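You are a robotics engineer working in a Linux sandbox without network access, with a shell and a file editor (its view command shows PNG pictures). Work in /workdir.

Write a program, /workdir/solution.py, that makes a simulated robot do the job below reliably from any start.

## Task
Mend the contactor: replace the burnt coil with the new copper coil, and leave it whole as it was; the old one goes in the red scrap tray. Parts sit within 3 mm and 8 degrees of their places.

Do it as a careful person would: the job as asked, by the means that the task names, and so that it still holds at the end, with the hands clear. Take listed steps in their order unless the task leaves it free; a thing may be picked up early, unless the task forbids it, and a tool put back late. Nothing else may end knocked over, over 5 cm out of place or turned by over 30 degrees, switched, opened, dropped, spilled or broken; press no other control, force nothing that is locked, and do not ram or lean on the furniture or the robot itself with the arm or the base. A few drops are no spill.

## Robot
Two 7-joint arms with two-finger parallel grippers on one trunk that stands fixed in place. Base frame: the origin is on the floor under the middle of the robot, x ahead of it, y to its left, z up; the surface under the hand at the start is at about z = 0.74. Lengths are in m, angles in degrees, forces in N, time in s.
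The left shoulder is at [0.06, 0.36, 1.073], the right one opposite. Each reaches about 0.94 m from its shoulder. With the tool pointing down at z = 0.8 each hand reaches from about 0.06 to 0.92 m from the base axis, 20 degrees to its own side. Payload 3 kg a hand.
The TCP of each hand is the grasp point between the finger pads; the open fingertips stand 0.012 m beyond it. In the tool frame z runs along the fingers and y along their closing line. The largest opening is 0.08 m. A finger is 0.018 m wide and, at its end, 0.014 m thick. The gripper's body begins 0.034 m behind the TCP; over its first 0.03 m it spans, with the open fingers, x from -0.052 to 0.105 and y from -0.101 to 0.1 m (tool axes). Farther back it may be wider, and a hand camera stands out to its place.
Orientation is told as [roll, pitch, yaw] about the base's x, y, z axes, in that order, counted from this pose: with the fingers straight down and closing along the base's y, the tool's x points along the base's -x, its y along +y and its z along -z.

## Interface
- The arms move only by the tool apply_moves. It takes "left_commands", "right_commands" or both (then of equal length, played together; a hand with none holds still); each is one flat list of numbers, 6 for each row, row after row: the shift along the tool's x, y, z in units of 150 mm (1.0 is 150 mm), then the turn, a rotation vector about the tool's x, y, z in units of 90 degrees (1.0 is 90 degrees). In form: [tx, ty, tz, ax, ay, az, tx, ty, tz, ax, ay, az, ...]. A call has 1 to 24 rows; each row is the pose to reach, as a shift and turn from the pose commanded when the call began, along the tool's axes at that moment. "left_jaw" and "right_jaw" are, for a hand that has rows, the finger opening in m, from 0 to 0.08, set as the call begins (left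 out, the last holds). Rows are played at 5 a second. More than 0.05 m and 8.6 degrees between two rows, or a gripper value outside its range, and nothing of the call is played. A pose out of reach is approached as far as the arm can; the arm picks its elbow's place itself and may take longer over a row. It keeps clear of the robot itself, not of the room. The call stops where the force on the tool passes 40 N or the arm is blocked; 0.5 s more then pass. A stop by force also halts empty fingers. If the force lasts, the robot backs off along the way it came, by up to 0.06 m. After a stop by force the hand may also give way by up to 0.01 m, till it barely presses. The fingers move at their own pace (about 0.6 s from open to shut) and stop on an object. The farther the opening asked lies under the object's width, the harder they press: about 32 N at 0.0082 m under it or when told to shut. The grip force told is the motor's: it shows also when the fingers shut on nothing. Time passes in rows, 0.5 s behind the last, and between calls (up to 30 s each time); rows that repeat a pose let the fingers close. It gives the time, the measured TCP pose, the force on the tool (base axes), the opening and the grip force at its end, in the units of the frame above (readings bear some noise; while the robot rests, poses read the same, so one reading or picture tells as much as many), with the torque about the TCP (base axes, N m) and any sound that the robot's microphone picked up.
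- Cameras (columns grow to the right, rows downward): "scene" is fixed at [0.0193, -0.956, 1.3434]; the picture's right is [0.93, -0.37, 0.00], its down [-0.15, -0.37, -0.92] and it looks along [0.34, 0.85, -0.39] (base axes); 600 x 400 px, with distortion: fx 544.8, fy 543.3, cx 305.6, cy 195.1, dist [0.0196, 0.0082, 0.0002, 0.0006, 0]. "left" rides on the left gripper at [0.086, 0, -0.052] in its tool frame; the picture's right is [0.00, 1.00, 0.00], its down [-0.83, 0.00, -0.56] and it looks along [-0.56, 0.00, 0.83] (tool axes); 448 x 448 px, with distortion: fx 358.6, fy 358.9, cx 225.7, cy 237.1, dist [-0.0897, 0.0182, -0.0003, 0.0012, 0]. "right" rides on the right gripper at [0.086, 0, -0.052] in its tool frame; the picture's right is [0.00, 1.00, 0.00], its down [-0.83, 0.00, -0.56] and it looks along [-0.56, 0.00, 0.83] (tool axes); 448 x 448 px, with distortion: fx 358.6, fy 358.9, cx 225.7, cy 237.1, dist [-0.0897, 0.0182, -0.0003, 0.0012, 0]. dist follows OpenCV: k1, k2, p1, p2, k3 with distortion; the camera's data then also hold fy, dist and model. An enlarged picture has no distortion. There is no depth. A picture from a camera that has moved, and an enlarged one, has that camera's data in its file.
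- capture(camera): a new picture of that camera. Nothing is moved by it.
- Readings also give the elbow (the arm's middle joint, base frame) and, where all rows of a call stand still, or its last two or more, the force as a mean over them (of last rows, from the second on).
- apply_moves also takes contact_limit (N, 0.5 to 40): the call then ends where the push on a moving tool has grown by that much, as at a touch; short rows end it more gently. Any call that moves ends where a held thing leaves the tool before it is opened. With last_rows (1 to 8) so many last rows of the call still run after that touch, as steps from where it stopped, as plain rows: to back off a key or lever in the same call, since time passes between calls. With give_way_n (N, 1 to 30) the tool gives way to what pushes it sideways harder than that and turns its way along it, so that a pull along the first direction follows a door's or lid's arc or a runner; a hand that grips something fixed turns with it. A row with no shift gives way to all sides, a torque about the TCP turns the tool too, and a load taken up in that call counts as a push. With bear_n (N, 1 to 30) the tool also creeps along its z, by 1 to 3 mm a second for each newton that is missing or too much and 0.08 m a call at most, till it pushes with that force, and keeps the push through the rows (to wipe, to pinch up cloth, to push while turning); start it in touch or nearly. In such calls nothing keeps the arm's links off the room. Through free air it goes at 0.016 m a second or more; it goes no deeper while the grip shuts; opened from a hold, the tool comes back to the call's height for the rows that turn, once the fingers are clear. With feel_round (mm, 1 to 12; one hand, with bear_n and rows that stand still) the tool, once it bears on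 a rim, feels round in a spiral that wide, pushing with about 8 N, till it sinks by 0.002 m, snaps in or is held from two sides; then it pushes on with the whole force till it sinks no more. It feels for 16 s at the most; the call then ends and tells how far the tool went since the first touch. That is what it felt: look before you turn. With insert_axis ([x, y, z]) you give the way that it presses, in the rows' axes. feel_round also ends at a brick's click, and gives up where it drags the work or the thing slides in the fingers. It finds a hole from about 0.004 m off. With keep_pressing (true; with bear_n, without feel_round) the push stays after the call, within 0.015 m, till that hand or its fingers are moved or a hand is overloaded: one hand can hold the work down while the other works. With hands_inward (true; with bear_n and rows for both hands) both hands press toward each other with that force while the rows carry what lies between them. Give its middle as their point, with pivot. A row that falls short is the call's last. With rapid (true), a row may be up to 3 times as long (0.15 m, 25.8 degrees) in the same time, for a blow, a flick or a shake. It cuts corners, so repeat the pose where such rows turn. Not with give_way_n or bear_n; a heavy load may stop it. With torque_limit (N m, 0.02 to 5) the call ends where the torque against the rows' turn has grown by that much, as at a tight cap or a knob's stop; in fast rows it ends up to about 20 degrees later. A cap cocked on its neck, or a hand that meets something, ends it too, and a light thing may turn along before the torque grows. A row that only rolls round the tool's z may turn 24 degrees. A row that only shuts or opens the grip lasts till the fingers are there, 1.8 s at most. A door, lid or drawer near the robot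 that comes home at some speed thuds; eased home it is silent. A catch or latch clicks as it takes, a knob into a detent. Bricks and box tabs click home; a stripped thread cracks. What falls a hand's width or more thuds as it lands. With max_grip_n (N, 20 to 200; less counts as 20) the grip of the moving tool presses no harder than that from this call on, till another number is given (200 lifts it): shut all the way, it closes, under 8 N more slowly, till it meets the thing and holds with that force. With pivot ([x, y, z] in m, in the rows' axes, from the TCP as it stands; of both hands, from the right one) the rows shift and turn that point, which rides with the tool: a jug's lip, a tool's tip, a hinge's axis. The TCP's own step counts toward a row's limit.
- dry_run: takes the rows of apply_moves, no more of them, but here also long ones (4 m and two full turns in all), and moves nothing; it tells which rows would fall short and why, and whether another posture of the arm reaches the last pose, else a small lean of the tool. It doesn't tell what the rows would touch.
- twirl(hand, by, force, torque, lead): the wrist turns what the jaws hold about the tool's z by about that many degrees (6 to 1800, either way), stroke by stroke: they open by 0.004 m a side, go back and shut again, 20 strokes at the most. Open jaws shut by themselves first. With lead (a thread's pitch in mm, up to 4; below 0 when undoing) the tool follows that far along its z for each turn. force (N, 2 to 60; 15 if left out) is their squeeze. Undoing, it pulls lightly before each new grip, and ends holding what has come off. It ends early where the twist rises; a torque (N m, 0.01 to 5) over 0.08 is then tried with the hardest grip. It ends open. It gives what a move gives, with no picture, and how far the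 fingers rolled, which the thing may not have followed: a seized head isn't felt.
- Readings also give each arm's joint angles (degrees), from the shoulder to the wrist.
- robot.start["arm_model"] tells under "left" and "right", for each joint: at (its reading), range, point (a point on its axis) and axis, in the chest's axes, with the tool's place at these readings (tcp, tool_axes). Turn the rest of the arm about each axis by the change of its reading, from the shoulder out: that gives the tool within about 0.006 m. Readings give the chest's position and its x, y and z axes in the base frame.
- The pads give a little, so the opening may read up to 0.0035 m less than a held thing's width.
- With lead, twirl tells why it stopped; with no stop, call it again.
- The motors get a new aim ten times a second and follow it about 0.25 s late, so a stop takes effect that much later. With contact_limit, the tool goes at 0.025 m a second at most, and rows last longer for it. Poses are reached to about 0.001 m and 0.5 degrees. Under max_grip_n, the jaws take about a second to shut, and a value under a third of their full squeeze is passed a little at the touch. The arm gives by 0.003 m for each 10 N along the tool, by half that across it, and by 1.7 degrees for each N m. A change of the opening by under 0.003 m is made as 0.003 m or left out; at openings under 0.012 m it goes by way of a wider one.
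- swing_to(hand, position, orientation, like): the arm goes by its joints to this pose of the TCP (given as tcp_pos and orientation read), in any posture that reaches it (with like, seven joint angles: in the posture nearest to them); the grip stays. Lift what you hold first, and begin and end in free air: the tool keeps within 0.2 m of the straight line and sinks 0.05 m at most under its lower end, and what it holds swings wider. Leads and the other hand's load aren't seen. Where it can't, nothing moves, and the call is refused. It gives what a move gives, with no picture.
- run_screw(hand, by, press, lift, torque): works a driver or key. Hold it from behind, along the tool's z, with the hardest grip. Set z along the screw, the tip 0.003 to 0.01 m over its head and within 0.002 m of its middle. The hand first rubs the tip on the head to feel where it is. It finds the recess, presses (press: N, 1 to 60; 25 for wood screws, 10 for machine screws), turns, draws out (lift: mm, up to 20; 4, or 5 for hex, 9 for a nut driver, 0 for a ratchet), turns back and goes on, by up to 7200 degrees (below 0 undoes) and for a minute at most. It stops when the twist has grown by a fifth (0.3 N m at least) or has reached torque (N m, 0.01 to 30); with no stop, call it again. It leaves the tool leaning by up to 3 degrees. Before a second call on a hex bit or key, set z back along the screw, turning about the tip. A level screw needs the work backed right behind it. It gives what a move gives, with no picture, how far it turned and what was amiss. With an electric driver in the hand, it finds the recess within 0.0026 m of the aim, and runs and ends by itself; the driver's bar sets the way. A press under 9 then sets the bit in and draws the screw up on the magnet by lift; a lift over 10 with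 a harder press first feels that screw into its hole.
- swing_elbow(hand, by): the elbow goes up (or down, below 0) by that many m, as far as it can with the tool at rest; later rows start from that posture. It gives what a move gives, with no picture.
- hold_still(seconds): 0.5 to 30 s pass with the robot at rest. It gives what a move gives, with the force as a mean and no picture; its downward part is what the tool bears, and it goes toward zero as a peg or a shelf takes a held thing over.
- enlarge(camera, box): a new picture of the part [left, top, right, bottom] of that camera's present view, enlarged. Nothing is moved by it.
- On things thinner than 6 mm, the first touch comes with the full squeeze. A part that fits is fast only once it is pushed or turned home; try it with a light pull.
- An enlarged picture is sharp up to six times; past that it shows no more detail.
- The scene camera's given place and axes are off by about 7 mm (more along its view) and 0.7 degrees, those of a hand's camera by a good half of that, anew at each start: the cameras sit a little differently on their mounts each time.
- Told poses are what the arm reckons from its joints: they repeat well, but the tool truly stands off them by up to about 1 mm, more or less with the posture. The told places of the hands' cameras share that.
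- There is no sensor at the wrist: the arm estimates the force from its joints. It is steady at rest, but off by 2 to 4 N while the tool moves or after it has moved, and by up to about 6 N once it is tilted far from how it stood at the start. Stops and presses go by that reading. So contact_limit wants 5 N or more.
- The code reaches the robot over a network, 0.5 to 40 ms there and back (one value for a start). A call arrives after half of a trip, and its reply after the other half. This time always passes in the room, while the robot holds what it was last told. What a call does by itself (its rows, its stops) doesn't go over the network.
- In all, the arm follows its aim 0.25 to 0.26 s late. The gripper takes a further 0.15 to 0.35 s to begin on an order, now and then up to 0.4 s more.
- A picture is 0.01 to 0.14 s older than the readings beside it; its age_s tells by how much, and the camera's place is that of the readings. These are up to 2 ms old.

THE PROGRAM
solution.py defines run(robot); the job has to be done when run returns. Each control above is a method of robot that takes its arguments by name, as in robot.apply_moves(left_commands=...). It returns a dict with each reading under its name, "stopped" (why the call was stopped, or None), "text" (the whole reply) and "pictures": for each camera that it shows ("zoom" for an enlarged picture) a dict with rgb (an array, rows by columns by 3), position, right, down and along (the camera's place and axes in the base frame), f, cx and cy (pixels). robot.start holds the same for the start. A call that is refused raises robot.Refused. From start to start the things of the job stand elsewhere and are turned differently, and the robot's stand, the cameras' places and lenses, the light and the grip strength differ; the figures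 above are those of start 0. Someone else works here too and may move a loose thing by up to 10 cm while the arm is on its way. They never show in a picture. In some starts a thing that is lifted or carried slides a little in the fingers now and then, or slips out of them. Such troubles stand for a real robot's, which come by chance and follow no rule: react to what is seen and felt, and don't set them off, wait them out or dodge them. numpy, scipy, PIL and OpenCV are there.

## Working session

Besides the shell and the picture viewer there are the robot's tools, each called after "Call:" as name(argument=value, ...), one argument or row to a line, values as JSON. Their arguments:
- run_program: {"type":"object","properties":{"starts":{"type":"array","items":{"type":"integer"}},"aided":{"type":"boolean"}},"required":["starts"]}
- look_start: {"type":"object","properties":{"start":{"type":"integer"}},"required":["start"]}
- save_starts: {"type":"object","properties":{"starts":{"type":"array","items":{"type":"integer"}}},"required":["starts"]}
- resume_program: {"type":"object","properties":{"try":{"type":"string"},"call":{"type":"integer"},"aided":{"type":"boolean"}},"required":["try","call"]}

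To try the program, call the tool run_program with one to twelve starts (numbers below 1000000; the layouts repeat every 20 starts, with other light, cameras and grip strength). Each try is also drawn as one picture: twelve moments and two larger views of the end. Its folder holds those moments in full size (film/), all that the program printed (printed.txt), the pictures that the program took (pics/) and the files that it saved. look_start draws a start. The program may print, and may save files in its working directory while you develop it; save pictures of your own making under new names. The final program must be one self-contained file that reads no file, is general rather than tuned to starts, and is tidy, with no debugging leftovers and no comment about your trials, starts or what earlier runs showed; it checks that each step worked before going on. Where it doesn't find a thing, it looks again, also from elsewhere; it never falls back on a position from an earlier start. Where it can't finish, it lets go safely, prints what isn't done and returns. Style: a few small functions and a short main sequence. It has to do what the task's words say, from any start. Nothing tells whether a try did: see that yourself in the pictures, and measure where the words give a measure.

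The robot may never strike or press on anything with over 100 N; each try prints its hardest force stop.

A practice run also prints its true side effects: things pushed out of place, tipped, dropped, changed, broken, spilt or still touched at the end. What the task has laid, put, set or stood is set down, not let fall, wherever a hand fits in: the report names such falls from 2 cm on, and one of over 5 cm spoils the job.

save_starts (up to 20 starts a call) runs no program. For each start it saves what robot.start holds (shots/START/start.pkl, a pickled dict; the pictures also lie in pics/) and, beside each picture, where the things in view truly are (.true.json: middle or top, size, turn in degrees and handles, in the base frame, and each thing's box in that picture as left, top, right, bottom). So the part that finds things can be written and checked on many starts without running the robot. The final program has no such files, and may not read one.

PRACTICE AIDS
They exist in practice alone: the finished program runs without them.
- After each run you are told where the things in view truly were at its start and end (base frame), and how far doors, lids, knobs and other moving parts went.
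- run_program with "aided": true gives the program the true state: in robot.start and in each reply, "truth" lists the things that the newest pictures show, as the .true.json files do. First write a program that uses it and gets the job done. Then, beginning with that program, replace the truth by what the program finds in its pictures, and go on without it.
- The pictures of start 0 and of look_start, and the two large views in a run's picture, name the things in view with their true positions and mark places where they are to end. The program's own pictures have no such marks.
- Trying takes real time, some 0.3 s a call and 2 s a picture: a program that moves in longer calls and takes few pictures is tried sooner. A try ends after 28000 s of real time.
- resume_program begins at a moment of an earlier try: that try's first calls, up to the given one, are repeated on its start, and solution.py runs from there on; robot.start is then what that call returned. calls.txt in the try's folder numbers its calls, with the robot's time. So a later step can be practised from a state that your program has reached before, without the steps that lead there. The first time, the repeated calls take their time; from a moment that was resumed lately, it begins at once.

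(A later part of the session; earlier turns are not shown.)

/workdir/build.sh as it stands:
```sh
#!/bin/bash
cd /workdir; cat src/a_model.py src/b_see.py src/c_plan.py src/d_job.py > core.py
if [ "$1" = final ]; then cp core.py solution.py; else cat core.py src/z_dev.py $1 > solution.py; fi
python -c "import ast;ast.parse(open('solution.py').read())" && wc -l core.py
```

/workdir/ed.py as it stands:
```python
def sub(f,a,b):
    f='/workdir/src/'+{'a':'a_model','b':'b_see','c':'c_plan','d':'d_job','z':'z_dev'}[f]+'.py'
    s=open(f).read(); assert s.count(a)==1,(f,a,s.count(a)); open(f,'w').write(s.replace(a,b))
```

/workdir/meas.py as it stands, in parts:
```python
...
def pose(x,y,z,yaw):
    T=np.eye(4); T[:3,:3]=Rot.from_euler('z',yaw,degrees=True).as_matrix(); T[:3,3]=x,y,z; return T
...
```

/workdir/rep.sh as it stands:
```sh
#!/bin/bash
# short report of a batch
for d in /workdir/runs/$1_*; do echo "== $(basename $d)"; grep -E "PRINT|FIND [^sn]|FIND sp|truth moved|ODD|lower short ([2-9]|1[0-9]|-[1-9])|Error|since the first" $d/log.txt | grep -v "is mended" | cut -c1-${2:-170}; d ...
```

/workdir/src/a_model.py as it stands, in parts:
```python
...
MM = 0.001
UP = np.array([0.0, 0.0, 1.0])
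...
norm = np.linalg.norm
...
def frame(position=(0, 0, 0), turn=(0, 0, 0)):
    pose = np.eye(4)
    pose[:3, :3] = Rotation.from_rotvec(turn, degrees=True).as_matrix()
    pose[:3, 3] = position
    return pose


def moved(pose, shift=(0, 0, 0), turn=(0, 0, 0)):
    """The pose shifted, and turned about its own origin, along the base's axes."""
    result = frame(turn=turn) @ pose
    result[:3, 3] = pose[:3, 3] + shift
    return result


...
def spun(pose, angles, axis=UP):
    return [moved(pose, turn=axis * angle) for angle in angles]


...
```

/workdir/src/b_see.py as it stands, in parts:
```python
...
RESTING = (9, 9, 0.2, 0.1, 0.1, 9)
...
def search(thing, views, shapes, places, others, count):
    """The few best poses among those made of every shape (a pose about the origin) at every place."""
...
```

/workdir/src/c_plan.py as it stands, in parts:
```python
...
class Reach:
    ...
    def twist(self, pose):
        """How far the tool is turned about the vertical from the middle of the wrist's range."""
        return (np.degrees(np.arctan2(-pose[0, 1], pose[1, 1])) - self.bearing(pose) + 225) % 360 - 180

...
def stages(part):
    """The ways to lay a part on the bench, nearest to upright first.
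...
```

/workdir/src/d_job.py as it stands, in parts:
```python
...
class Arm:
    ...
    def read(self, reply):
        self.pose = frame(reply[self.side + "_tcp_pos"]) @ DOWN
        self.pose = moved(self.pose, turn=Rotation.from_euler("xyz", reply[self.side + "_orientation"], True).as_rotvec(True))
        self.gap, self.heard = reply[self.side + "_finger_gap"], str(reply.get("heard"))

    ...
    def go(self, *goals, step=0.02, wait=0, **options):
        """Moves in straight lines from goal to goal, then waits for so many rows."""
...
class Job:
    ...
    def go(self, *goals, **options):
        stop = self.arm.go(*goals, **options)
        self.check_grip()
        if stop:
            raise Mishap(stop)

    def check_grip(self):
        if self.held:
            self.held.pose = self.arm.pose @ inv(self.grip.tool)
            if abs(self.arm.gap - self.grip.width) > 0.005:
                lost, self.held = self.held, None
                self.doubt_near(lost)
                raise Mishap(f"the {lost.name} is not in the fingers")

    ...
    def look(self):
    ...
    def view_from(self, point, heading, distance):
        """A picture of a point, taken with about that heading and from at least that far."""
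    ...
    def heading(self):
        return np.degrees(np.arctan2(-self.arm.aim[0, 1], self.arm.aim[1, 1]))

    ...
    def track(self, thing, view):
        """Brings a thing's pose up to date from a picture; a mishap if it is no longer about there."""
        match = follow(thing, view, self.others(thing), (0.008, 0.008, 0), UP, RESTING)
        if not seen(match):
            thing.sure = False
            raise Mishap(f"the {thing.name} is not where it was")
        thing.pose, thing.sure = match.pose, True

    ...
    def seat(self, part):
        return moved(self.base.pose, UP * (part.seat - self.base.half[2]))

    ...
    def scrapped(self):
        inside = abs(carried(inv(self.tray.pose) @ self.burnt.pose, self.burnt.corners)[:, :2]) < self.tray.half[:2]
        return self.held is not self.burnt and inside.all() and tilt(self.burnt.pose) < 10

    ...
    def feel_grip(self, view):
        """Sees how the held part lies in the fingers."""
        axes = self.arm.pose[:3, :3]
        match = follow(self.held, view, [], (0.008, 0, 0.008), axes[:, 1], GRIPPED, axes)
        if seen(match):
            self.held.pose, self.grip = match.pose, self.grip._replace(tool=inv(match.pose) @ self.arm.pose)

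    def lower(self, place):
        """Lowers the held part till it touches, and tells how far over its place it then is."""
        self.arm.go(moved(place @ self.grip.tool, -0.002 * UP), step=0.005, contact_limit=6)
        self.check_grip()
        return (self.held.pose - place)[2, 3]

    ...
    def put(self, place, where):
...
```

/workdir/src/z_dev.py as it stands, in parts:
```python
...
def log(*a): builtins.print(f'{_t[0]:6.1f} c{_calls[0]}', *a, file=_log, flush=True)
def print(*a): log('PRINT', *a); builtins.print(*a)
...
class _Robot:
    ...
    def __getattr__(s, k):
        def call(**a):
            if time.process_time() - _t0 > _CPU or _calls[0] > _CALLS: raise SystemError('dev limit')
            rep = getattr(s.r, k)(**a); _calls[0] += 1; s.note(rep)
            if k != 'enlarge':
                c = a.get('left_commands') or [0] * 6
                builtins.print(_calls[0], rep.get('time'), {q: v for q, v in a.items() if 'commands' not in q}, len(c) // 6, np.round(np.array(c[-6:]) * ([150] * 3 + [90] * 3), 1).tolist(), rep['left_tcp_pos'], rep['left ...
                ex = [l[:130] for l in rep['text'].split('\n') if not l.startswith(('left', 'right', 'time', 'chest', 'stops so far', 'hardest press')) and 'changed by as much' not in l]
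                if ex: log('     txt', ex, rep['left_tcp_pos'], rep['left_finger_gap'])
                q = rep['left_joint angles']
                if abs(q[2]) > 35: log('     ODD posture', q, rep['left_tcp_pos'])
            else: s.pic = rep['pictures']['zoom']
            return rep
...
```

```bash
cd /workdir && sed -i 's/abs(q\[2\]) > 35/abs(q[2]) > 60/' src/z_dev.py; f(){ grep -v ODD runs/$1/log.txt | awk -v a=$2 -v b=$3 '{c=substr($2,2)+0} c>=a && c<=b' | cut -c1-205; echo; }; f 018_start10 32 46; f 018_start11 105 116;  f 018_start11 149 160; f 018_start13 62 72; f 018_start12 126 200 | grep -v PLAN; f 018_start4 124 140 | grep -v PLAN
```

```text
  60.3 c32      txt ['heard: pop'] [0.5396, 0.03, 0.8145] 0.0538
  65.2 c34      txt ['stopped in row 11 (left hand): the held thing left the tool; the commanded pose is now the measured one'] [0.6122, 0.1556, 0.8464] 0.0203
  65.2 c34 PRINT Trying again: the hood is not in the fingers.
  66.7 c35 FIND hood
  76.3 c42   inspect v15 [0.634 0.207 0.78 ] 1 315 0.85 [633.8, 206.6, 780.0] yaw 107.6 tilt 0.2 | err [-0.2, -0.4, 0.0] true yaw -73.0 tilt 0
  76.3 c42   found hood [633.8, 206.6, 780.0] yaw 107.6 tilt 0.2 | err [-0.2, -0.4, 0.0] true yaw -73.0 tilt 0
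  76.3 c42 PLAN carrier bench -> bench cost 0.0 [449.1, 149.7, 754.0] yaw 90.0 tilt 0.0 cpu 13
  80.8 c44   follow v16 carrier  1 69 0.79 d [-0.1  0.6  0. ] [539.0, 30.2, 821.0] yaw 90.2 tilt 0.0 | err [-1.0, 0.2, 0.0] true yaw -90.0 tilt 0

 169.2 c107      txt ['stopped in row 7 (left hand): the held thing left the tool; the commanded pose is now the measured one'] [0.429, 0.1287, 0.792] 0.0
 169.2 c107 PRINT Trying again: the new coil is not in the fingers.
 170.7 c108 FIND new coil
 183.4 c115   inspect v35 [0.406 0.129 0.752] 1 180 0.77 [404.8, 131.2, 753.9] yaw 138.3 tilt 0.0 | err [-0.2, -0.8, -0.1] true yaw -42.0 tilt 0
 183.4 c115   found new coil [404.8, 131.2, 753.9] yaw -41.7 tilt 0.0 | err [-0.2, -0.8, -0.1] true yaw -42.0 tilt 0
 183.4 c115 PLAN new coil seat -> seat cost 0.0 [489.7, 129.3, 773.0] yaw -89.9 tilt 0.0 cpu 17

 233.4 c149   follow v45 core  1 38 0.82 d [0.1 0.  0. ] [384.3, -110.5, 757.0] yaw 90.2 tilt 0.0 | err [-0.7, -0.5, 0.0] true yaw -90.0 tilt 0
 237.3 c151      txt ['stopped in row 2 (left hand): the held thing left the tool; the commanded pose is now the measured one'] [0.3839, -0.11, 0.7891] 0.0
 237.3 c151 PRINT Trying again: the core is not in the fingers.
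 238.6 c152 FIND core
 251.2 c159   inspect v48 [0.265 0.018 0.768] 1 21 0.37 [264.1, 23.0, 768.0] yaw 135.1 tilt 90.0 | err [-119.9, 133.0, 11.0] true yaw -90.0 tilt 0

 112.5 c64      txt ['stopped in row 13 (left hand): the held thing left the tool; the commanded pose is now the measured one'] [0.5956, -0.0251, 0.7902] 0.0
 112.5 c64 PRINT Trying again: the core is not in the fingers.
 113.9 c65 FIND core
 127.1 c72   inspect v23 [ 0.575 -0.006  0.755] 1 103 0.72 [576.1, -4.6, 756.9] yaw 90.0 tilt 0.0 | err [0.1, -0.6, -0.1] true yaw -90.0 tilt 0
 127.1 c72   found core [576.1, -4.6, 756.9] yaw 90.0 tilt 0.0 | err [0.1, -0.6, -0.1] true yaw -90.0 tilt 0
 127.1 c72 PLAN spring bench -> bench cost 0.0 [370.6, 19.5, 747.0] yaw 90.0 tilt 0.0 cpu 15

 193.2 c126   lower short -0.5 xy [0.1 0.5] [490.3, 80.8, 793.5] yaw 89.9 tilt 0.2 | err [0.3, -0.2, -0.5] true yaw -81.0 tilt 0
 196.6 c129   follow v38 spring  1 12 0.64 d [-0.2  0.6 -0. ] [490.1, 81.4, 794.0] yaw 87.0 tilt 0.0 | err [0.1, 0.4, -0.0] true yaw -81.0 tilt 0
 199.4 c131   follow v39 core  1 26 0.63 d [ 0.6  0.5 -0. ] [416.2, 185.8, 756.9] yaw 90.4 tilt 0.0 | err [0.2, 0.8, -0.1] true yaw -90.0 tilt 0
 202.8 c134   follow v40 core  1 35 0.77 d [-0.3 -0.3 -0. ] [415.8, 185.5, 756.9] yaw 89.9 tilt 0.0 | err [-0.2, 0.5, -0.1] true yaw -90.0 tilt 0
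 209.5 c138   follow v41 core HELD 1 27 0.7 d [-0.5 -0.6 -0.1] [489.6, 79.5, 829.8] yaw 89.9 tilt 0.1 | err [-0.4, -0.5, -0.2] true yaw -90.0 tilt 0
 212.5 c140   lower short 5.5 xy [0.2 0.3] [490.3, 80.6, 801.5] yaw 89.9 tilt 0.1 | err [-0.7, -0.4, -0.5] true yaw -90.0 tilt 0
 218.8 c141      truth moved return spring [0.49, 0.081, 0.794] -> [0.489, 0.078, 0.794] -81.0 0
 218.8 c141      txt ['the left tool went since the first touch: [-0.0028, -0.0018, 0.0007]', 'stopped in row 3 (left hand): it sank and bears again, or is held from two sides; the commanded pose is now th
 222.3 c144   follow v42 core  1 20 0.81 d [ 0.7  0.4 -0. ] [489.0, 79.0, 796.0] yaw 90.0 tilt 0.0 | err [-0.0, 0.0, -0.0] true yaw -90.0 tilt 0
 226.3 c146   follow v43 carrier  1 97 0.78 d [-0.2  0.2  0. ] [385.5, -219.7, 754.0] yaw 90.5 tilt 0.0 | err [0.5, 0.3, -0.0] true yaw -90.0 tilt 0
 229.5 c149   follow v44 carrier  1 84 0.77 d [-0.3 -0.1 -0.1] [385.1, -219.8, 753.8] yaw 90.2 tilt 0.0 | err [0.1, 0.2, -0.2] true yaw -90.0 tilt 0
 239.7 c154   follow v45 carrier HELD 1 75 0.73 d [-0.2  0.4 -1.1] [490.0, 81.0, 837.8] yaw 90.1 tilt 0.6 | err [-0.0, 1.0, 0.8] true yaw -90.0 tilt 0
 241.9 c156   lower short 6.9 xy [ 0.2 -1.5] [490.4, 78.8, 827.9] yaw 90.1 tilt 0.1 | err [-0.6, 0.8, 0.9] true yaw -90.0 tilt 0
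 246.7 c157      txt ['the left tool went since the first touch: [-0.0027, -0.0008, -0.0058]', 'stopped in row 3 (left hand): it sank and bears again, or is held from two sides; the commanded pose is now t
 250.1 c160   follow v46 carrier  1 64 0.79 d [ 0.4 -0.2 -0. ] [488.3, 78.8, 821.0] yaw 90.1 tilt 0.0 | err [0.3, 0.8, -0.0] true yaw -90.0 tilt 0
 251.7 c162   follow v47 carrier  1 58 0.78 d [-0.3 -0.1 -0. ] [488.0, 78.6, 820.9] yaw 90.0 tilt 0.0 | err [0.0, 0.6, -0.1] true yaw -90.0 tilt 0
 255.2 c165   follow v48 carrier  1 70 0.81 d [-0.1 -0.2 -0.1] [488.0, 78.5, 820.8] yaw 89.7 tilt 0.0 | err [-0.0, 0.5, -0.2] true yaw -90.0 tilt 0
 260.5 c169   follow v49 carrier HELD 1 84 0.79 d [-0.2 -0.5  0.1] [490.2, 79.5, 838.7] yaw 90.1 tilt 0.2 | err [0.2, -0.5, -0.3] true yaw -90.0 tilt 0
 262.8 c171   lower short 5.9 xy [0.6 0.6] [490.8, 80.9, 826.9] yaw 90.1 tilt 0.3 | err [-0.2, -0.1, -0.1] true yaw -90.0 tilt 0
 267.5 c172      txt ['the left tool went since the first touch: [-0.0028, -0.0006, -0.0059]', 'stopped in row 3 (left hand): it sank and bears again, or is held from two sides; the commanded pose is now t
 270.7 c175   follow v50 carrier  1 64 0.81 d [-0.1  0.8 -0. ] [488.2, 80.4, 821.0] yaw 90.4 tilt 0.0 | err [-0.8, 0.4, -0.0] true yaw -90.0 tilt 0
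 272.4 c177   follow v51 carrier  1 65 0.82 d [ 0.1 -0.1 -0. ] [488.3, 80.3, 821.0] yaw 90.4 tilt 0.0 | err [-0.7, 0.3, -0.0] true yaw -90.0 tilt 0
 275.9 c180   follow v52 carrier  1 65 0.78 d [ 0.2 -0.3 -0.1] [488.5, 80.0, 820.9] yaw 90.2 tilt 0.0 | err [-0.5, 0.0, -0.1] true yaw -90.0 tilt 0
 281.1 c184   follow v53 carrier HELD 1 82 0.77 d [-0.2 -0.5 -0.1] [489.9, 79.9, 839.3] yaw 90.0 tilt 0.2 | err [-0.1, -0.1, 0.3] true yaw -90.0 tilt 0
 283.6 c186   lower short -0.0 xy [ 0.2 -0.1] [490.4, 80.2, 821.0] yaw 90.0 tilt 0.1 | err [-0.6, -0.8, -0.0] true yaw -90.0 tilt 0
 287.1 c189   follow v54 carrier  1 63 0.81 d [-0.1  0.7 -0. ] [490.3, 80.9, 821.0] yaw 89.5 tilt 0.0 | err [-0.7, -0.1, -0.0] true yaw -90.0 tilt 0
 290.1 c191   follow v55 hood  1 128 0.83 d [-0.2  0.4 -0.1] [534.8, 275.2, 779.7] yaw 90.1 tilt 0.1 | err [-0.2, 0.2, -0.3] true yaw -90.0 tilt 0
 293.4 c194   follow v56 hood  1 73 0.82 d [-0.3 -0.5  0.1] [534.5, 274.8, 779.9] yaw 90.1 tilt 0.1 | err [-0.5, -0.2, -0.1] true yaw -90.0 tilt 0
 301.1 c198   follow v57 hood HELD 1 70 0.78 d [-0.  -0.4  0.2] [489.7, 80.6, 886.8] yaw 89.8 tilt 0.2 | err [-0.3, -0.4, -0.2] true yaw -90.0 tilt 0
 306.8 c200   lower short 1.2 xy [-0.4 -0.3] [489.8, 80.0, 793.2] yaw 89.8 tilt 0.2 | err [-0.2, 0.0, 0.2] true yaw -90.0 tilt 0

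 201.3 c125   follow v37 spring HELD 1 21 0.8 d [ 0.5 -0.4  0.2] [490.3, 130.3, 805.7] yaw 89.9 tilt 0.1 | err [0.3, -0.7, -0.3] true yaw -93.0 tilt 0
 203.5 c127   lower short -0.1 xy [0.3 0.4] [490.4, 130.4, 793.9] yaw 89.9 tilt 0.1 | err [0.4, -0.6, -0.1] true yaw -93.0 tilt 0
 205.2 c128      truth moved return spring [0.49, 0.131, 0.794] -> [0.488, 0.128, 0.794] -93.0 0
 206.7 c130   follow v38 spring  1 13 0.68 d [-2.8 -2.3 -0. ] [487.6, 128.2, 794.0] yaw 102.0 tilt 0.0 | err [-0.4, 0.2, -0.0] true yaw -93.0 tilt 0
 208.6 c132   follow v39 spring  1 13 0.69 d [-0.2  0.2 -0. ] [487.5, 128.4, 794.0] yaw 102.0 tilt 0.0 | err [-0.5, 0.4, -0.0] true yaw -93.0 tilt 0
 211.9 c135   follow v40 spring  1 20 0.8 d [ 0.1 -0.1  0. ] [487.6, 128.2, 794.0] yaw 102.0 tilt 0.0 | err [-0.4, 0.2, 0.0] true yaw -93.0 tilt 0
 217.5 c139   follow v41 spring HELD 1 19 0.73 d [ 0.2 -0.2  0.2] [490.3, 129.6, 805.8] yaw 119.8 tilt 0.2 | err [0.3, -0.4, -0.2] true yaw -75.0 tilt 0
```

```bash
cd /workdir && cat > t_rel.py <<'E'
import glob,re,sys,pickle,numpy as np
for r in sorted(sum([glob.glob(f'runs/{a}_*') for a in sys.argv[1:]],[])):
    L=open(r+'/log.txt').read().split('\n'); M={int(l.split()[0]):l for l in open(r+'/moves.txt')}
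    for i,l in enumerate(L):
        if 'spring HELD' in l:
            lo=next((x for x in L[i+1:i+4] if 'lower short' in x),None); af=next((x for x in L[i+1:i+7] if 'follow' in x),None)
            if not lo or not af: continue
            c=int(lo.split()[1][1:]); m=M[c]; br=re.findall(r'\[([^\]]*)\]',m); br2=re.findall(r'\[([^\]]*)\]',M[c+1])
            d=re.search(r' d \[(.*?)\]',af).group(1)
            print(r[5:],'c',c,'z',br[1].split(',')[2],'F',br[3],'gap',re.search(r'\] (0\.0\d+) ([\d.]+)',m).groups(),'stop' if 'stopped' in m else '    ','after z',br2[1].split(',')[2],'tool yaw',br[2].split(',')[2],'d',d)
E
python t_rel.py 017 018
```

```text
017_start1 c 81 z  0.7535 F 1.1, -0.9, 0.4 gap ('0.0254', '20.5') stop after z  0.7534 tool yaw  -89.9 d  0.5  0.5 -0. 
017_start1 c 127 z  0.8016 F 1.0, -0.3, 0.0 gap ('0.0254', '20.6') stop after z  0.8017 tool yaw  -89.8 d  0.2 -0.6  0. 
017_start2 c 80 z  0.7543 F -0.3, -1.0, 0.7 gap ('0.0253', '17.8') stop after z  0.7542 tool yaw  -89.8 d -0.2  0.6 -0. 
017_start2 c 126 z  0.8006 F 0.5, -1.0, 0.1 gap ('0.0256', '17.7') stop after z  0.8006 tool yaw  -90.0 d -0.4 -0.1 -0. 
017_start3 c 81 z  0.7545 F -0.2, 0.9, 3.3 gap ('0.0255', '17.4')      after z  0.7545 tool yaw  -90.1 d -0. -0. -0.
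017_start3 c 127 z  0.8015 F 0.2, -1.1, 0.3 gap ('0.0255', '20.9') stop after z  0.8015 tool yaw  -89.9 d  0.5  0.2 -0. 
017_start5 c 81 z  0.7543 F -0.2, -1.2, 4.3 gap ('0.0255', '18.3')      after z  0.7532 tool yaw  -45.2 d -0.7  1.7 -0. 
017_start5 c 126 z  0.8011 F 1.8, -0.7, 0.9 gap ('0.0255', '18.3') stop after z  0.8011 tool yaw  -45.1 d  0.5 -0.3  0. 
017_start6 c 81 z  0.7537 F 0.0, 1.7, 1.2 gap ('0.0257', '17.6') stop after z  0.7537 tool yaw  -119.7 d  0.6  0.4 -0. 
017_start6 c 126 z  0.8011 F 0.1, 0.7, 0.8 gap ('0.0257', '17.6') stop after z  0.8011 tool yaw  -89.8 d -1.1  0.6 -0. 
018_start10 c 83 z  0.7537 F -0.6, 0.3, -0.7 gap ('0.0256', '17.4') stop after z  0.7539 tool yaw  -90.3 d 0.4 1.  0. 
018_start10 c 128 z  0.8007 F 0.1, 0.3, 0.9 gap ('0.0256', '17.8') stop after z  0.8007 tool yaw  -89.9 d  0.1 -0.9 -0. 
018_start11 c 80 z  0.7529 F 0.1, -0.8, 0.6 gap ('0.0255', '17.6') stop after z  0.7529 tool yaw  -29.8 d -0.4  0.5  0. 
018_start11 c 141 z  0.8001 F -0.6, -0.4, 0.0 gap ('0.0255', '16.4') stop after z  0.8001 tool yaw  -59.9 d -0.6  0.2 -0. 
018_start12 c 81 z  0.7544 F -1.4, -0.1, 0.4 gap ('0.0255', '19.6') stop after z  0.7544 tool yaw  -119.8 d -0.6 -1.3  0. 
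018_start12 c 126 z  0.8001 F -2.4, -0.4, -1.4 gap ('0.0255', '18.3') stop after z  0.8001 tool yaw  -90.1 d -0.2  0.6 -0. 
018_start13 c 84 z  0.7541 F 1.4, 0.1, -0.1 gap ('0.0257', '19.5') stop after z  0.754 tool yaw  -89.8 d  0.2  0.6 -0. 
018_start13 c 129 z  0.8005 F 0.5, 1.2, 0.1 gap ('0.0257', '19.1') stop after z  0.8005 tool yaw  -89.9 d  0.3  0.5 -0. 
018_start4 c 81 z  0.7541 F 0.8, -1.3, 2.1 gap ('0.0255', '17.4')      after z  0.7531 tool yaw  -90.2 d -0.1  0.5  0. 
018_start4 c 127 z  0.8006 F 1.0, -1.5, 0.2 gap ('0.0257', '17.6') stop after z  0.8007 tool yaw  -60.1 d -2.8 -2.3 -0. 
018_start4 c 141 z  0.8007 F 0.2, -0.9, 1.0 gap ('0.0255', '17.3') stop after z  0.8007 tool yaw  -60.2 d -0.2  0.  -0. 
018_start7 c 81 z  0.7539 F 0.8, 0.1, 0.2 gap ('0.0258', '20.1') stop after z  0.754 tool yaw  -89.8 d -0.5  1.1  0. 
018_start7 c 127 z  0.8007 F 0.8, 0.1, 0.9 gap ('0.0253', '19.9') stop after z  0.8007 tool yaw  -89.7 d  0.2  0.3 -0. 
018_start8 c 80 z  0.7539 F -0.2, -0.7, 3.9 gap ('0.0256', '17.9')      after z  0.7523 tool yaw  -90.0 d -0.4  1.  -0. 
018_start8 c 149 z  0.8017 F 1.0, 0.6, -1.2 gap ('0.0256', '19.0') stop after z  0.8017 tool yaw  -89.9 d  0.4 -0.1  0. 
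018_start9 c 80 z  0.7538 F 0.3, 1.0, 1.1 gap ('0.0258', '17.8') stop after z  0.7538 tool yaw  -164.9 d -0.1 -0.8  0. 
018_start9 c 125 z  0.8014 F 0.1, -0.5, 0.5 gap ('0.0256', '18.1') stop after z  0.8014 tool yaw  -74.5 d 3.3 0.4 0. 
018_start9 c 139 z  0.801 F -0.2, -0.2, 0.6 gap ('0.0255', '18.4') stop after z  0.801 tool yaw  -74.8 d  2.5  0.9 -0. 
018_start9 c 153 z  0.8007 F -0.6, 1.3, 1.4 gap ('0.0253', '17.2') stop after z  0.8007 tool yaw  -74.9 d  0.3 -0.1 -0. 
```

```bash
cd /workdir && python - <<'E'
from ed import sub
sub('d','''        self.robot, self.side = robot, side
        self.read''','''        self.robot, self.side, self.heard = robot, side, ""
        self.read''')
sub('d','''        self.gap, self.heard = reply[self.side + "_finger_gap"], str(reply.get("heard"))''','''        self.gap = reply[self.side + "_finger_gap"]
        self.heard += str(reply.get("heard", ""))''')
sub('d','''    def lower(self, place):
        """Lowers the held part till it touches, and tells how far over its place it then is."""
        self.arm.go(moved(place @ self.grip.tool, -0.002 * UP), step=0.005, contact_limit=6)
        self.check_grip()
        return (self.held.pose - place)[2, 3]

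    def let_go(self):
        self.held = None
''','''    def lower(self, place, force=6):
        """Lowers the held part till it touches, and tells how far over its place it then is."""
        tool = place @ self.grip.tool
        self.go(moved(tool, UP * max(self.arm.aim[2, 3] - tool[2, 3], 0)))
        self.arm.go(moved(tool, -0.0005 * UP), step=0.003, wait=1, contact_limit=force)
        self.check_grip()
        return (self.held.pose - place)[2, 3]

    def insert(self, place):
        """Lowers the held part into its seat; where it catches, lifts it a little and tries close by."""
        short = self.lower(place)
        for nudge in NUDGES:
            if short < 0.002:
                break
            self.go(moved(self.arm.aim, 0.004 * UP), wait=1)
            self.feel_grip(self.look())
            short = self.lower(place @ frame(MM * np.r_[nudge, 0]), 10)
        return short

    def let_go(self):
        self.held = None
        self.arm.go(jaw=self.arm.gap + 0.001, wait=3)
''')
sub('d','''        tool = place @ self.grip.tool
        self.go(moved(tool, UP * max(self.arm.aim[2, 3] - tool[2, 3], 0)))
        short = self.lower(place)
        if short > 0.0025 and where == "seat":
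            self.arm.go(wait=3, bear_n=8, feel_round=3)
            self.check_grip()
            short = (part.pose - place)[2, 3]
        if short > (0.0025 if where == "seat" else 0.005):
''','''        self.arm.heard = ""
        short = self.insert(place) if where == "seat" else self.lower(place)
        if short > (0.002 if where == "seat" else 0.005):
''')
sub('d','''            if "snap" in self.arm.heard or "click" in self.arm.heard:
''','''            if "snap" in self.arm.heard:
''')
sub('d','''FURTHER = [(0.45, 0.42, 35), (0.55, 0.15, 0), (0.4, -0.2, -35)]
''','''FURTHER = [(0.45, 0.42, 35), (0.55, 0.15, 0), (0.4, -0.2, -35)]
NUDGES = [(0, 0), (0, 0.8), (0, -0.8), (0.8, 0), (-0.8, 0), (0.9, 0.9), (-0.9, -0.9), (-0.9, 0.9), (0.9, -0.9),
          (0, 1.7), (0, -1.7), (1.7, 0), (-1.7, 0)]                 # mm
''')
sub('d','''        seats = spun(self.seat(part), range(0, 360, 360 if part is self.hood else 30 if part.wire else 180))
        routes = []
        if where == "seat":
            routes.append((stages(part)[0][2], lambda: seats, None))
''','''        seats = spun(self.guided_seat(part), range(0, 360, 360 if part is self.hood else 30 if part.wire else 180))
        routes = []
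        if where == "seat":
            routes += [(stages(part)[0][2], lambda seat=seat: [seat], None) for seat in seats]
''')
sub('d','''                if not onward:
                    places.sort(key=lambda place: where == "seat" and abs(self.reach.twist(place @ grip.tool)))
''','')
sub('d','''    def seated(self, part):''','''    def guided_seat(self, part):
        """A part's seat, allowing for the play of the part that guides it."""
        coil, _, core, carrier, _ = self.parts
        guide = {core: coil, carrier: core}.get(part)
        if guide is None or not self.seated(guide):
            return self.seat(part)
        return moved(self.seat(part), 0.6 * (guide.pose - self.seat(guide))[:3, 3] * (1, 1, 0))

    def seated(self, part):''')
sub('d','''(0.008, 0.008, 0), UP, RESTING)''','''(0.008, 0.008, 0), UP * (not thing.wire), RESTING)''')
sub('d','''            self.put(place, where)
        return bool(move)
''','''            self.put(place, where)
            return True
        view = self.view_from(self.burnt.pose[:3, 3], self.heading(), 0.25)
        self.track(self.tray, view)
        self.track(self.burnt, view)
        return not self.scrapped()
''')
sub('z',"lambda r, j, p: log('  lower short'","lambda r, j, p, *a: log('  lower short'")
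E
./build.sh
```

```text
1137 core.py
```

Call:
run_program(
  starts=[9,12,14,15,16,17,18,19,20,21,22,23],
  aided=true,
)

```text
start 9: the program ran to its end; ended at 297 s after 187 calls; force stops 0; side effects: none; picture: runs/019_start9/film.png
truly, at the start (base frame, m): copper coil middle [0.462, 0.043, 0.754], turned -71.0 degrees; blue contact carrier middle [0.573, 0.12, 0.821], turned -45.0 degrees; contactor hood middle [0.573, 0.12, 0.792], turned -45.0 degrees; red scrap tray top [0.747, -0.053, 0.744], turned -54.0 degrees; leaflet middle [0.763, 0.372, 0.873], turned -61.0 degrees; red scrap tray middle [0.747, -0.053, 0.755], turned -54.0 degrees
truly, at the end (base frame, m): blue contact carrier middle [0.572, 0.121, 0.821], turned -45.0 degrees; contactor hood middle [0.573, 0.12, 0.792], turned -45.0 degrees; burnt coil middle [0.742, -0.044, 0.758], turned -44.0 degrees; red scrap tray top [0.747, -0.053, 0.744], turned -54.0 degrees; red scrap tray middle [0.747, -0.053, 0.755], turned -54.0 degrees; leaflet middle [0.763, 0.372, 0.873], turned -61.0 degrees
The contactor is mended and the burnt coil is in the scrap tray.

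start 12: the program ran to its end; ended at 307 s after 193 calls; force stops 0; side effects: none; picture: runs/019_start12/film.png
truly, at the start (base frame, m): copper coil middle [0.582, 0.014, 0.754], turned -150.0 degrees; contactor hood middle [0.49, 0.08, 0.792], turned -90.0 degrees; red scrap tray top [0.459, -0.066, 0.744], turned -76.0 degrees; leaflet middle [0.765, 0.032, 0.873], turned -77.0 degrees; red scrap tray middle [0.459, -0.066, 0.755], turned -76.0 degrees
truly, at the end (base frame, m): copper coil middle [0.491, 0.081, 0.773], turned -90.0 degrees; blue contact carrier middle [0.491, 0.081, 0.821], turned -90.0 degrees; contactor hood middle [0.49, 0.08, 0.792], turned -90.0 degrees; burnt coil middle [0.461, -0.066, 0.758], turned -90.0 degrees; red scrap tray top [0.459, -0.066, 0.744], turned -76.0 degrees; red scrap tray middle [0.459, -0.066, 0.755], turned -76.0 degrees; leaflet middle [0.765, 0.032, 0.873], turned -77.0 degrees
Trying again: the spring is not in the fingers.
The contactor is mended and the burnt coil is in the scrap tray.

start 14: the program ran to its end; ended at 288 s after 186 calls; force stops 0; side effects: none; picture: runs/019_start14/film.png
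truly, at the start (base frame, m): copper coil middle [0.372, 0.033, 0.754], turned -166.0 degrees; blue contact carrier middle [0.44, 0.13, 0.821], turned -90.0 degrees; contactor hood middle [0.44, 0.13, 0.792], turned -90.0 degrees; leaflet middle [0.764, 0.043, 0.873], turned -94.0 degrees; red scrap tray middle [0.464, -0.105, 0.755], turned 54.0 degrees
truly, at the end (base frame, m): blue contact carrier middle [0.441, 0.131, 0.821], turned -90.0 degrees; contactor hood middle [0.44, 0.13, 0.792], turned -90.0 degrees; burnt coil middle [0.466, -0.106, 0.758], turned -90.0 degrees; red scrap tray top [0.464, -0.105, 0.744], turned 54.0 degrees; red scrap tray middle [0.464, -0.105, 0.755], turned 54.0 degrees; leaflet middle [0.764, 0.043, 0.873], turned -94.0 degrees
The contactor is mended and the burnt coil is in the scrap tray.

start 15: the program ran to its end; ended at 355 s after 225 calls; force stops 0; side effects: none; picture: runs/019_start15/film.png
truly, at the start (base frame, m): copper coil middle [0.367, 0.185, 0.754], turned -152.0 degrees; blue contact carrier middle [0.44, 0.08, 0.821], turned -90.0 degrees; contactor hood middle [0.44, 0.08, 0.792], turned -90.0 degrees; red scrap tray top [0.453, -0.081, 0.744], turned -124.0 degrees; leaflet middle [0.662, 0.098, 0.873], turned -89.0 degrees; red scrap tray middle [0.453, -0.081, 0.755], turned -124.0 degrees
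truly, at the end (base frame, m): blue contact carrier middle [0.44, 0.08, 0.821], turned -90.0 degrees; contactor hood middle [0.44, 0.08, 0.792], turned -90.0 degrees; burnt coil middle [0.453, -0.08, 0.758], turned -90.0 degrees; red scrap tray top [0.453, -0.081, 0.744], turned -124.0 degrees; red scrap tray middle [0.453, -0.081, 0.755], turned -124.0 degrees; leaflet middle [0.662, 0.098, 0.873], turned -89.0 degrees
Trying again: the core has moved.
Trying again: the core has moved.
Trying again: the core has moved.
Trying again: the core has moved.
The contactor is mended and the burnt coil is in the scrap tray.

start 16: the program ran to its end; ended at 311 s after 192 calls; force stops 0; side effects: none; picture: runs/019_start16/film.png
truly, at the start (base frame, m): copper coil middle [0.591, 0.061, 0.754], turned -28.0 degrees; blue contact carrier middle [0.49, 0.18, 0.821], turned -90.0 degrees; contactor hood middle [0.49, 0.18, 0.792], turned -90.0 degrees; red scrap tray top [0.397, 0.013, 0.744], turned 171.0 degrees; leaflet middle [0.807, 0.176, 0.873], turned -106.0 degrees; red scrap tray middle [0.397, 0.013, 0.755], turned 171.0 degrees
truly, at the end (base frame, m): copper coil middle [0.49, 0.181, 0.773], turned 90.0 degrees; blue contact carrier middle [0.49, 0.181, 0.821], turned -90.0 degrees; contactor hood middle [0.49, 0.18, 0.792], turned -90.0 degrees; burnt coil middle [0.398, 0.014, 0.758], turned -90.0 degrees; red scrap tray top [0.397, 0.013, 0.744], turned 171.0 degrees; red scrap tray middle [0.397, 0.013, 0.755], turned 171.0 degrees
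The contactor is mended and the burnt coil is in the scrap tray.

start 17: the program ran to its end; ended at 302 s after 193 calls; force stops 0; side effects: none; picture: runs/019_start17/film.png
truly, at the start (base frame, m): copper coil middle [0.497, 0.019, 0.754], turned 108.0 degrees; blue contact carrier middle [0.44, 0.13, 0.821], turned -90.0 degrees; contactor hood middle [0.44, 0.13, 0.792], turned -90.0 degrees; red scrap tray top [0.376, -0.085, 0.744], turned -112.0 degrees; leaflet middle [0.741, 0.131, 0.873], turned -73.0 degrees; red scrap tray middle [0.376, -0.085, 0.755], turned -112.0 degrees
truly, at the end (base frame, m): blue contact carrier middle [0.44, 0.131, 0.821], turned -90.0 degrees; contactor hood middle [0.44, 0.13, 0.792], turned -90.0 degrees; burnt coil middle [0.377, -0.086, 0.758], turned -90.0 degrees; red scrap tray top [0.376, -0.085, 0.744], turned -112.0 degrees; red scrap tray middle [0.376, -0.085, 0.755], turned -112.0 degrees; leaflet middle [0.741, 0.131, 0.873], turned -73.0 degrees
The contactor is mended and the burnt coil is in the scrap tray.

start 18: the program ran to its end; ended at 298 s after 191 calls; force stops 0; side effects: none; picture: runs/019_start18/film.png
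truly, at the start (base frame, m): copper coil middle [0.554, 0.146, 0.754], turned 37.0 degrees; blue contact carrier middle [0.44, 0.13, 0.821], turned -90.0 degrees; contactor hood middle [0.44, 0.13, 0.792], turned -90.0 degrees; red scrap tray top [0.506, -0.011, 0.744], turned 16.0 degrees; red scrap tray middle [0.506, -0.011, 0.755], turned 16.0 degrees; leaflet middle [0.719, 0.187, 0.873], turned -88.0 degrees
truly, at the end (base frame, m): copper coil middle [0.441, 0.13, 0.773], turned 90.0 degrees; blue contact carrier middle [0.441, 0.131, 0.821], turned -90.0 degrees; contactor hood middle [0.44, 0.13, 0.792], turned -90.0 degrees; burnt coil middle [0.506, -0.011, 0.758], turned -60.0 degrees; red scrap tray top [0.506, -0.012, 0.744], turned 16.0 degrees; red scrap tray middle [0.506, -0.012, 0.755], turned 16.0 degrees; leaflet middle [0.719, 0.187, 0.873], turned -88.0 degrees
The contactor is mended and the burnt coil is in the scrap tray.

start 19: the program ran to its end; ended at 392 s after 230 calls; force stops 0; side effects: none; picture: runs/019_start19/film.png
truly, at the start (base frame, m): copper coil middle [0.534, 0.239, 0.754], turned 86.0 degrees; blue contact carrier middle [0.54, 0.13, 0.821], turned -90.0 degrees; contactor hood middle [0.54, 0.13, 0.792], turned -90.0 degrees; red scrap tray middle [0.47, -0.159, 0.755], turned -129.0 degrees; leaflet middle [0.761, 0.185, 0.873], turned -96.0 degrees
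truly, at the end (base frame, m): copper coil middle [0.54, 0.13, 0.773], turned 90.0 degrees; blue contact carrier middle [0.541, 0.131, 0.821], turned -90.0 degrees; contactor hood middle [0.54, 0.13, 0.792], turned -90.0 degrees; burnt coil middle [0.47, -0.157, 0.758], turned -89.0 degrees; red scrap tray top [0.47, -0.159, 0.744], turned -129.0 degrees; red scrap tray middle [0.47, -0.159, 0.755], turned -129.0 degrees; leaflet middle [0.761, 0.185, 0.873], turned -96.0 degrees
Trying again: the carrier is not in the fingers.
Trying again: no place to look from.
The contactor is mended and the burnt coil is in the scrap tray.

start 20: the program ran to its end; ended at 321 s after 197 calls; force stops 0; side effects: none; picture: runs/019_start20/film.png
truly, at the start (base frame, m): copper coil middle [0.396, 0.014, 0.754], turned 74.0 degrees; blue contact carrier middle [0.44, 0.13, 0.821], turned -90.0 degrees; contactor hood middle [0.44, 0.13, 0.792], turned -90.0 degrees; red scrap tray top [0.371, -0.122, 0.744], turned -83.0 degrees; leaflet middle [0.682, 0.102, 0.873], turned -75.0 degrees; red scrap tray middle [0.371, -0.122, 0.755], turned -83.0 degrees
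truly, at the end (base frame, m): blue contact carrier middle [0.44, 0.131, 0.821], turned -90.0 degrees; contactor hood middle [0.44, 0.13, 0.792], turned -90.0 degrees; burnt coil middle [0.372, -0.121, 0.758], turned -90.0 degrees; red scrap tray top [0.371, -0.122, 0.744], turned -83.0 degrees; red scrap tray middle [0.371, -0.122, 0.755], turned -83.0 degrees; leaflet middle [0.682, 0.102, 0.873], turned -75.0 degrees
Trying again: the spring is not where it was.
The contactor is mended and the burnt coil is in the scrap tray.

start 21: the program ran to its end; ended at 302 s after 188 calls; force stops 0; side effects: none; picture: runs/019_start21/film.png
truly, at the start (base frame, m): copper coil middle [0.419, 0.128, 0.754], turned -17.0 degrees; blue contact carrier middle [0.49, 0.08, 0.821], turned -90.0 degrees; contactor hood middle [0.49, 0.08, 0.792], turned -90.0 degrees; red scrap tray top [0.461, -0.132, 0.744], turned -71.0 degrees; red scrap tray middle [0.461, -0.132, 0.755], turned -71.0 degrees; leaflet middle [0.758, 0.086, 0.873], turned -71.0 degrees
truly, at the end (base frame, m): blue contact carrier middle [0.491, 0.08, 0.821], turned -90.0 degrees; contactor hood middle [0.49, 0.08, 0.792], turned -90.0 degrees; burnt coil middle [0.461, -0.132, 0.758], turned -90.0 degrees; red scrap tray top [0.461, -0.132, 0.744], turned -71.0 degrees; red scrap tray middle [0.461, -0.132, 0.755], turned -71.0 degrees; leaflet middle [0.758, 0.086, 0.873], turned -71.0 degrees
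The contactor is mended and the burnt coil is in the scrap tray.

start 22: the program ran to its end; ended at 294 s after 187 calls; force stops 0; side effects: none; picture: runs/019_start22/film.png
truly, at the start (base frame, m): copper coil middle [0.521, 0.175, 0.754], turned -84.0 degrees; blue contact carrier middle [0.49, 0.08, 0.821], turned -90.0 degrees; contactor hood middle [0.49, 0.08, 0.792], turned -90.0 degrees; red scrap tray top [0.551, -0.21, 0.744], turned -78.0 degrees; leaflet middle [0.792, -0.001, 0.873], turned -76.0 degrees; red scrap tray middle [0.551, -0.21, 0.755], turned -78.0 degrees
truly, at the end (base frame, m): copper coil middle [0.49, 0.08, 0.773], turned -90.0 degrees; blue contact carrier middle [0.491, 0.079, 0.821], turned -90.0 degrees; contactor hood middle [0.49, 0.08, 0.792], turned -90.0 degrees; burnt coil middle [0.549, -0.21, 0.758], turned -90.0 degrees; red scrap tray top [0.551, -0.21, 0.744], turned -78.0 degrees; red scrap tray middle [0.551, -0.21, 0.755], turned -78.0 degrees; leaflet middle [0.792, -0.001, 0.873], turned -76.0 degrees
The contactor is mended and the burnt coil is in the scrap tray.

start 23: the program ran to its end; ended at 304 s after 189 calls; force stops 0; side effects: none; picture: runs/019_start23/film.png
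truly, at the start (base frame, m): copper coil middle [0.58, 0.188, 0.754], turned -12.0 degrees; blue contact carrier middle [0.49, 0.13, 0.821], turned -90.0 degrees; contactor hood middle [0.49, 0.13, 0.792], turned -90.0 degrees; red scrap tray top [0.457, -0.115, 0.744], turned -64.0 degrees; red scrap tray middle [0.457, -0.115, 0.755], turned -64.0 degrees; leaflet middle [0.732, 0.205, 0.873], turned -85.0 degrees
truly, at the end (base frame, m): copper coil middle [0.49, 0.13, 0.773], turned -90.0 degrees; blue contact carrier middle [0.49, 0.13, 0.821], turned -90.0 degrees; contactor hood middle [0.49, 0.13, 0.792], turned -90.0 degrees; burnt coil middle [0.456, -0.116, 0.758], turned -90.0 degrees; red scrap tray top [0.457, -0.115, 0.744], turned -64.0 degrees; red scrap tray middle [0.457, -0.115, 0.755], turned -64.0 degrees; leaflet middle [0.732, 0.205, 0.873], turned -85.0 degrees
The contactor is mended and the burnt coil is in the scrap tray.
```

```bash
cd /workdir; cat > ver.py <<'E'
import glob,sys,re,numpy as np
Z={'copper coil':.773,'return spring':.794,'moving core':.796,'blue contact carrier':.821,'contactor hood':.792}
for r in sorted(sum([glob.glob(f'runs/{a}_*') for a in sys.argv[1:]],[])):
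    L=open(r+'/log.txt').read(); e=eval(re.search(r'END cpu \d+ (.*)',L).group(1)); h=e['contactor hood']; out=[]
    for k,z in Z.items():
        if k not in e: out.append('?'); continue
        c,y,t=e[k]; d=np.linalg.norm(np.array(c)-[*h[0][:2],z])*1000; dy=(y-h[1]+180)%360-180
        if k=='copper coil': dy=(dy+90)%180-90
        out.append(f"{k.split()[-1]} {d:.1f}/{dy:.0f}"+('!!' if d>2.6 or t>4 or (abs(dy)>6 and 'spring' not in k) else ''))
    b=e.get('burnt coil'); tr=e['red scrap tray']
    ok=b and np.hypot(b[0][0]-tr[0][0],b[0][1]-tr[0][1])<0.045 and b[2]<5
    print(r[5:],*out,'' if ok else 'BURNT!!','cpu',re.search(r'END cpu (\d+)',L).group(1),'' if 'is mended' in L else 'NOT DONE')
E
python ver.py 018 019; ./rep.sh 019 150 | grep -v "^==" | grep -E "lower|truth" | head -30; python t_rel.py 019 | awk '{print $NF,$(NF-1),$(NF-2)}' | tr '\n' '|'; cat > cut.sh <<'E'
grep -v ODD /workdir/runs/$1/log.txt | awk -v a=$2 -v b=$3 '{c=substr($2,2)+0} c>=a && c<=b' | cut -c1-${4:-205}; echo
E
chmod +x cut.sh; echo; grep -n -B2 PRINT runs/019_start15/log.txt runs/019_start20/log.txt | cut -d: -f2- | sed 's/runs.019_start.*log.txt//' | cut -c1-200
```

```text
018_start10 coil 1.0/0 spring 1.0/-2 core 0.0/0 carrier 0.0/0 hood 0.0/0  cpu 20 
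018_start11 coil 0.0/0 spring 0.0/5 core 0.0/0 carrier 0.0/0 hood 0.0/0  cpu 24 
018_start12 coil 1.0/0 spring 1.0/9 core 0.0/0 carrier 1.4/0 hood 0.0/0  cpu 19 
018_start13 coil 1.0/-1 spring 1.0/-1 core 0.0/-1 carrier 1.0/-1 hood 0.0/0  cpu 20 
018_start4 coil 0.0/0 spring 0.0/15 core 1.0/0 carrier 1.0/0 hood 0.0/0  cpu 18 
018_start7 coil 1.0/0 spring 0.0/21 core 1.0/0 carrier 0.0/0 hood 0.0/0  cpu 17 
018_start8 coil 0.0/0 spring 1.0/0 core 1.0/0 carrier 1.0/0 hood 0.0/0  cpu 21 
018_start9 coil 1.0/0 spring 1.4/168 core 1.0/0 carrier 1.0/0 hood 0.0/0  cpu 19 
019_start12 coil 1.4/0 spring 1.0/4 core 1.4/0 carrier 1.4/0 hood 0.0/0  cpu 20 
019_start14 coil 0.0/0 spring 1.0/0 core 1.4/0 carrier 1.4/0 hood 0.0/0  cpu 18 
019_start15 coil 0.0/0 spring 0.0/-11 core 0.0/0 carrier 0.0/0 hood 0.0/0  cpu 21 
019_start16 coil 1.0/0 spring 1.0/0 core 1.0/0 carrier 1.0/0 hood 0.0/0  cpu 18 
019_start17 coil 0.0/0 spring 0.0/0 core 0.0/0 carrier 1.0/0 hood 0.0/0  cpu 19 
019_start18 coil 1.0/0 spring 0.0/0 core 1.4/0 carrier 1.4/0 hood 0.0/0  cpu 18 
019_start19 coil 0.0/0 spring 1.0/1 core 1.4/0 carrier 1.4/0 hood 0.0/0  cpu 51 
019_start20 coil 1.0/0 spring 1.0/-91 core 1.0/0 carrier 1.0/0 hood 0.0/0  cpu 20 
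019_start21 coil 0.0/0 spring 1.0/-1 core 0.0/0 carrier 1.0/0 hood 0.0/0  cpu 18 
019_start22 coil 0.0/0 spring 0.0/0 core 1.0/0 carrier 1.4/0 hood 0.0/0  cpu 18 
019_start23 coil 0.0/0 spring 1.4/-9 core 1.0/0 carrier 0.0/0 hood 0.0/0  cpu 19 
019_start9 coil 1.0/0 spring 0.0/0 core 1.4/0 carrier 1.4/0 hood 0.0/0  cpu 18 
 290.7 c180   lower short 3.2 xy [-0.1 -0. ] [490.2, 80.5, 795.2] yaw 90.2 tilt 0.0 | err [0.2, -0.5, 0.2] true yaw -90.0 tilt 0
 166.4 c104      truth moved return spring [0.303, -0.077, 0.753] -> [0.304, -0.076, 0.747] -90.0 0
 266.9 c163   lower short 4.3 xy [ 0.1 -0.6] [490.6, 180.0, 825.3] yaw 90.2 tilt 0.1 | err [-0.4, 1.0, 0.3] true yaw -90.0 tilt 0
 186.0 c116   lower short 13.7 xy [-0.3  0.4] [440.5, 130.4, 786.7] yaw -89.9 tilt 0.3 | err [0.5, -0.6, 0.7] true yaw 90.0 tilt 0
 183.8 c115   lower short 13.1 xy [ 0.1 -0.3] [440.8, 129.2, 786.1] yaw 89.9 tilt 0.2 | err [0.8, -0.8, 0.1] true yaw 90.0 tilt 0
 325.7 c186   lower short 5.5 xy [ 0.3 -0.3] [539.9, 129.6, 801.5] yaw 90.3 tilt 0.2 | err [-1.1, -0.4, -0.5] true yaw -89.0 tilt 1
 195.4 c121      truth moved return spring [0.305, 0.009, 0.747] -> [0.267, -0.038, 0.747] -91.0 0
-0. 0.3 0.4|-0. 0.2 0.|-0. -0. -0.2|0. 8.5 -1.3|-0. -0.8 -0.6|0. -0.5 -0.4|0. -0.7 -0.4|0. -0.2 0.3|-0. -0.2 0.1|-0. 0.7 -0.|-0. 0. -0.2|0. -0.8 0.3|-0. -0.1 -0.3|-0. 0.7 -0.3|-0. -0. 0.1|-0. 0.3 -0.2|-0. 0.7 -0.|0. -0.1 0.3|-0. -0.1 0.1|-0. 0.7 -0.4|0. -0.1 -0.7|0. -0.7 0.1|0. -1.2 -0.2|
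-22- 105.6 c58   follow v19 core  1 21 0.82 d [-0.2 -0.5 -0. ] [439.3, 80.0, 796.0] yaw 90.0 tilt 0.1 | err [-0.7, 0.0, -0.0] true yaw -90.0 tilt 0
-23- 109.0 c61   follow v20 core  1 23 0.61 d [-3.1  1.   0. ] [436.3, 81.0, 796.0] yaw 83.9 tilt 0.1 | err [-3.7, 1.0, 0.0] true yaw -90.0 tilt 0
24: 109.0 c61 PRINT Trying again: the core has moved.
-25- 110.5 c62 PLAN core bench -> bench cost 0.0 [319.5, 5.5, 757.0] yaw 83.9 tilt 0.0 cpu 13
-26- 114.2 c65   follow v21 core  1 24 0.73 d [ 3.1 -0.5 -0. ] [439.3, 80.5, 796.0] yaw 90.1 tilt 0.1 | err [-0.7, 0.5, 0.0] true yaw -90.0 tilt 0
27: 114.2 c65 PRINT Trying again: the core has moved.
--
-29- 117.7 c68   follow v22 core  1 22 0.69 d [ 0.1 -0.1  0. ] [439.4, 80.4, 796.0] yaw 90.0 tilt 0.1 | err [-0.6, 0.4, 0.0] true yaw -90.0 tilt 0
-30- 121.1 c71   follow v23 core  1 22 0.59 d [-3.   0.3  0. ] [436.4, 80.7, 796.1] yaw 84.3 tilt 0.0 | err [-3.6, 0.7, 0.1] true yaw -90.0 tilt 0
31: 121.1 c71 PRINT Trying again: the core has moved.
-32- 122.6 c72 PLAN core bench -> bench cost 0.0 [319.5, 5.5, 757.0] yaw 84.3 tilt 0.0 cpu 14
-33- 125.9 c75   follow v24 core  1 22 0.7 d [2.8 0.1 0. ] [439.2, 80.8, 796.1] yaw 89.9 tilt 0.0 | err [-0.8, 0.8, 0.1] true yaw -90.0 tilt 0
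34: 125.9 c75 PRINT Trying again: the core has moved.
--
-92- 353.9 c224   follow v61 scrap tray  1 110 0.73 d [ 0.3 -0.3  0. ] [452.4, -79.7, 754.5] yaw 56.4 tilt 0.1 | err [-0.6, 1.3, -0.5] true yaw -124.0 tilt 0
-93- 353.9 c224   follow v61 burnt coil  1 60 0.68 d [ 0.3 -0.2 -0. ] [452.6, -79.5, 757.9] yaw 90.3 tilt 0.1 | err [-0.4, 0.5, -0.1] true yaw -90.0 tilt 0
94: 353.9 c224 PRINT The contactor is mended and the burnt coil is in the scrap tray.
--
-47- 195.4 c121      truth moved return spring [0.305, 0.009, 0.747] -> [0.267, -0.038, 0.747] -91.0 0
-48- 195.4 c122   follow v35 spring  0 -13 0.05 d [-0.3  0.  -0. ] [303.2, 10.0, 747.0] yaw 90.1 tilt 0.0 | err [36.2, 48.0, -0.0] true yaw -91.0 tilt 0
49: 195.4 c122 PRINT Trying again: the spring is not where it was.
--
-78- 319.9 c196   follow v55 scrap tray  1 115 0.82 d [-0.4  0.5 -0.2] [371.1, -120.9, 754.2] yaw -83.3 tilt 0.1 | err [0.1, 1.1, -0.8] true yaw -83.0 tilt 0
-79- 319.9 c196   follow v55 burnt coil  1 73 0.74 d [-0.   0.3 -0. ] [371.5, -120.5, 757.9] yaw 90.3 tilt 0.1 | err [-0.5, 0.5, -0.1] true yaw -90.0 tilt 0
80: 319.9 c196 PRINT The contactor is mended and the burnt coil is in the scrap tray.
```

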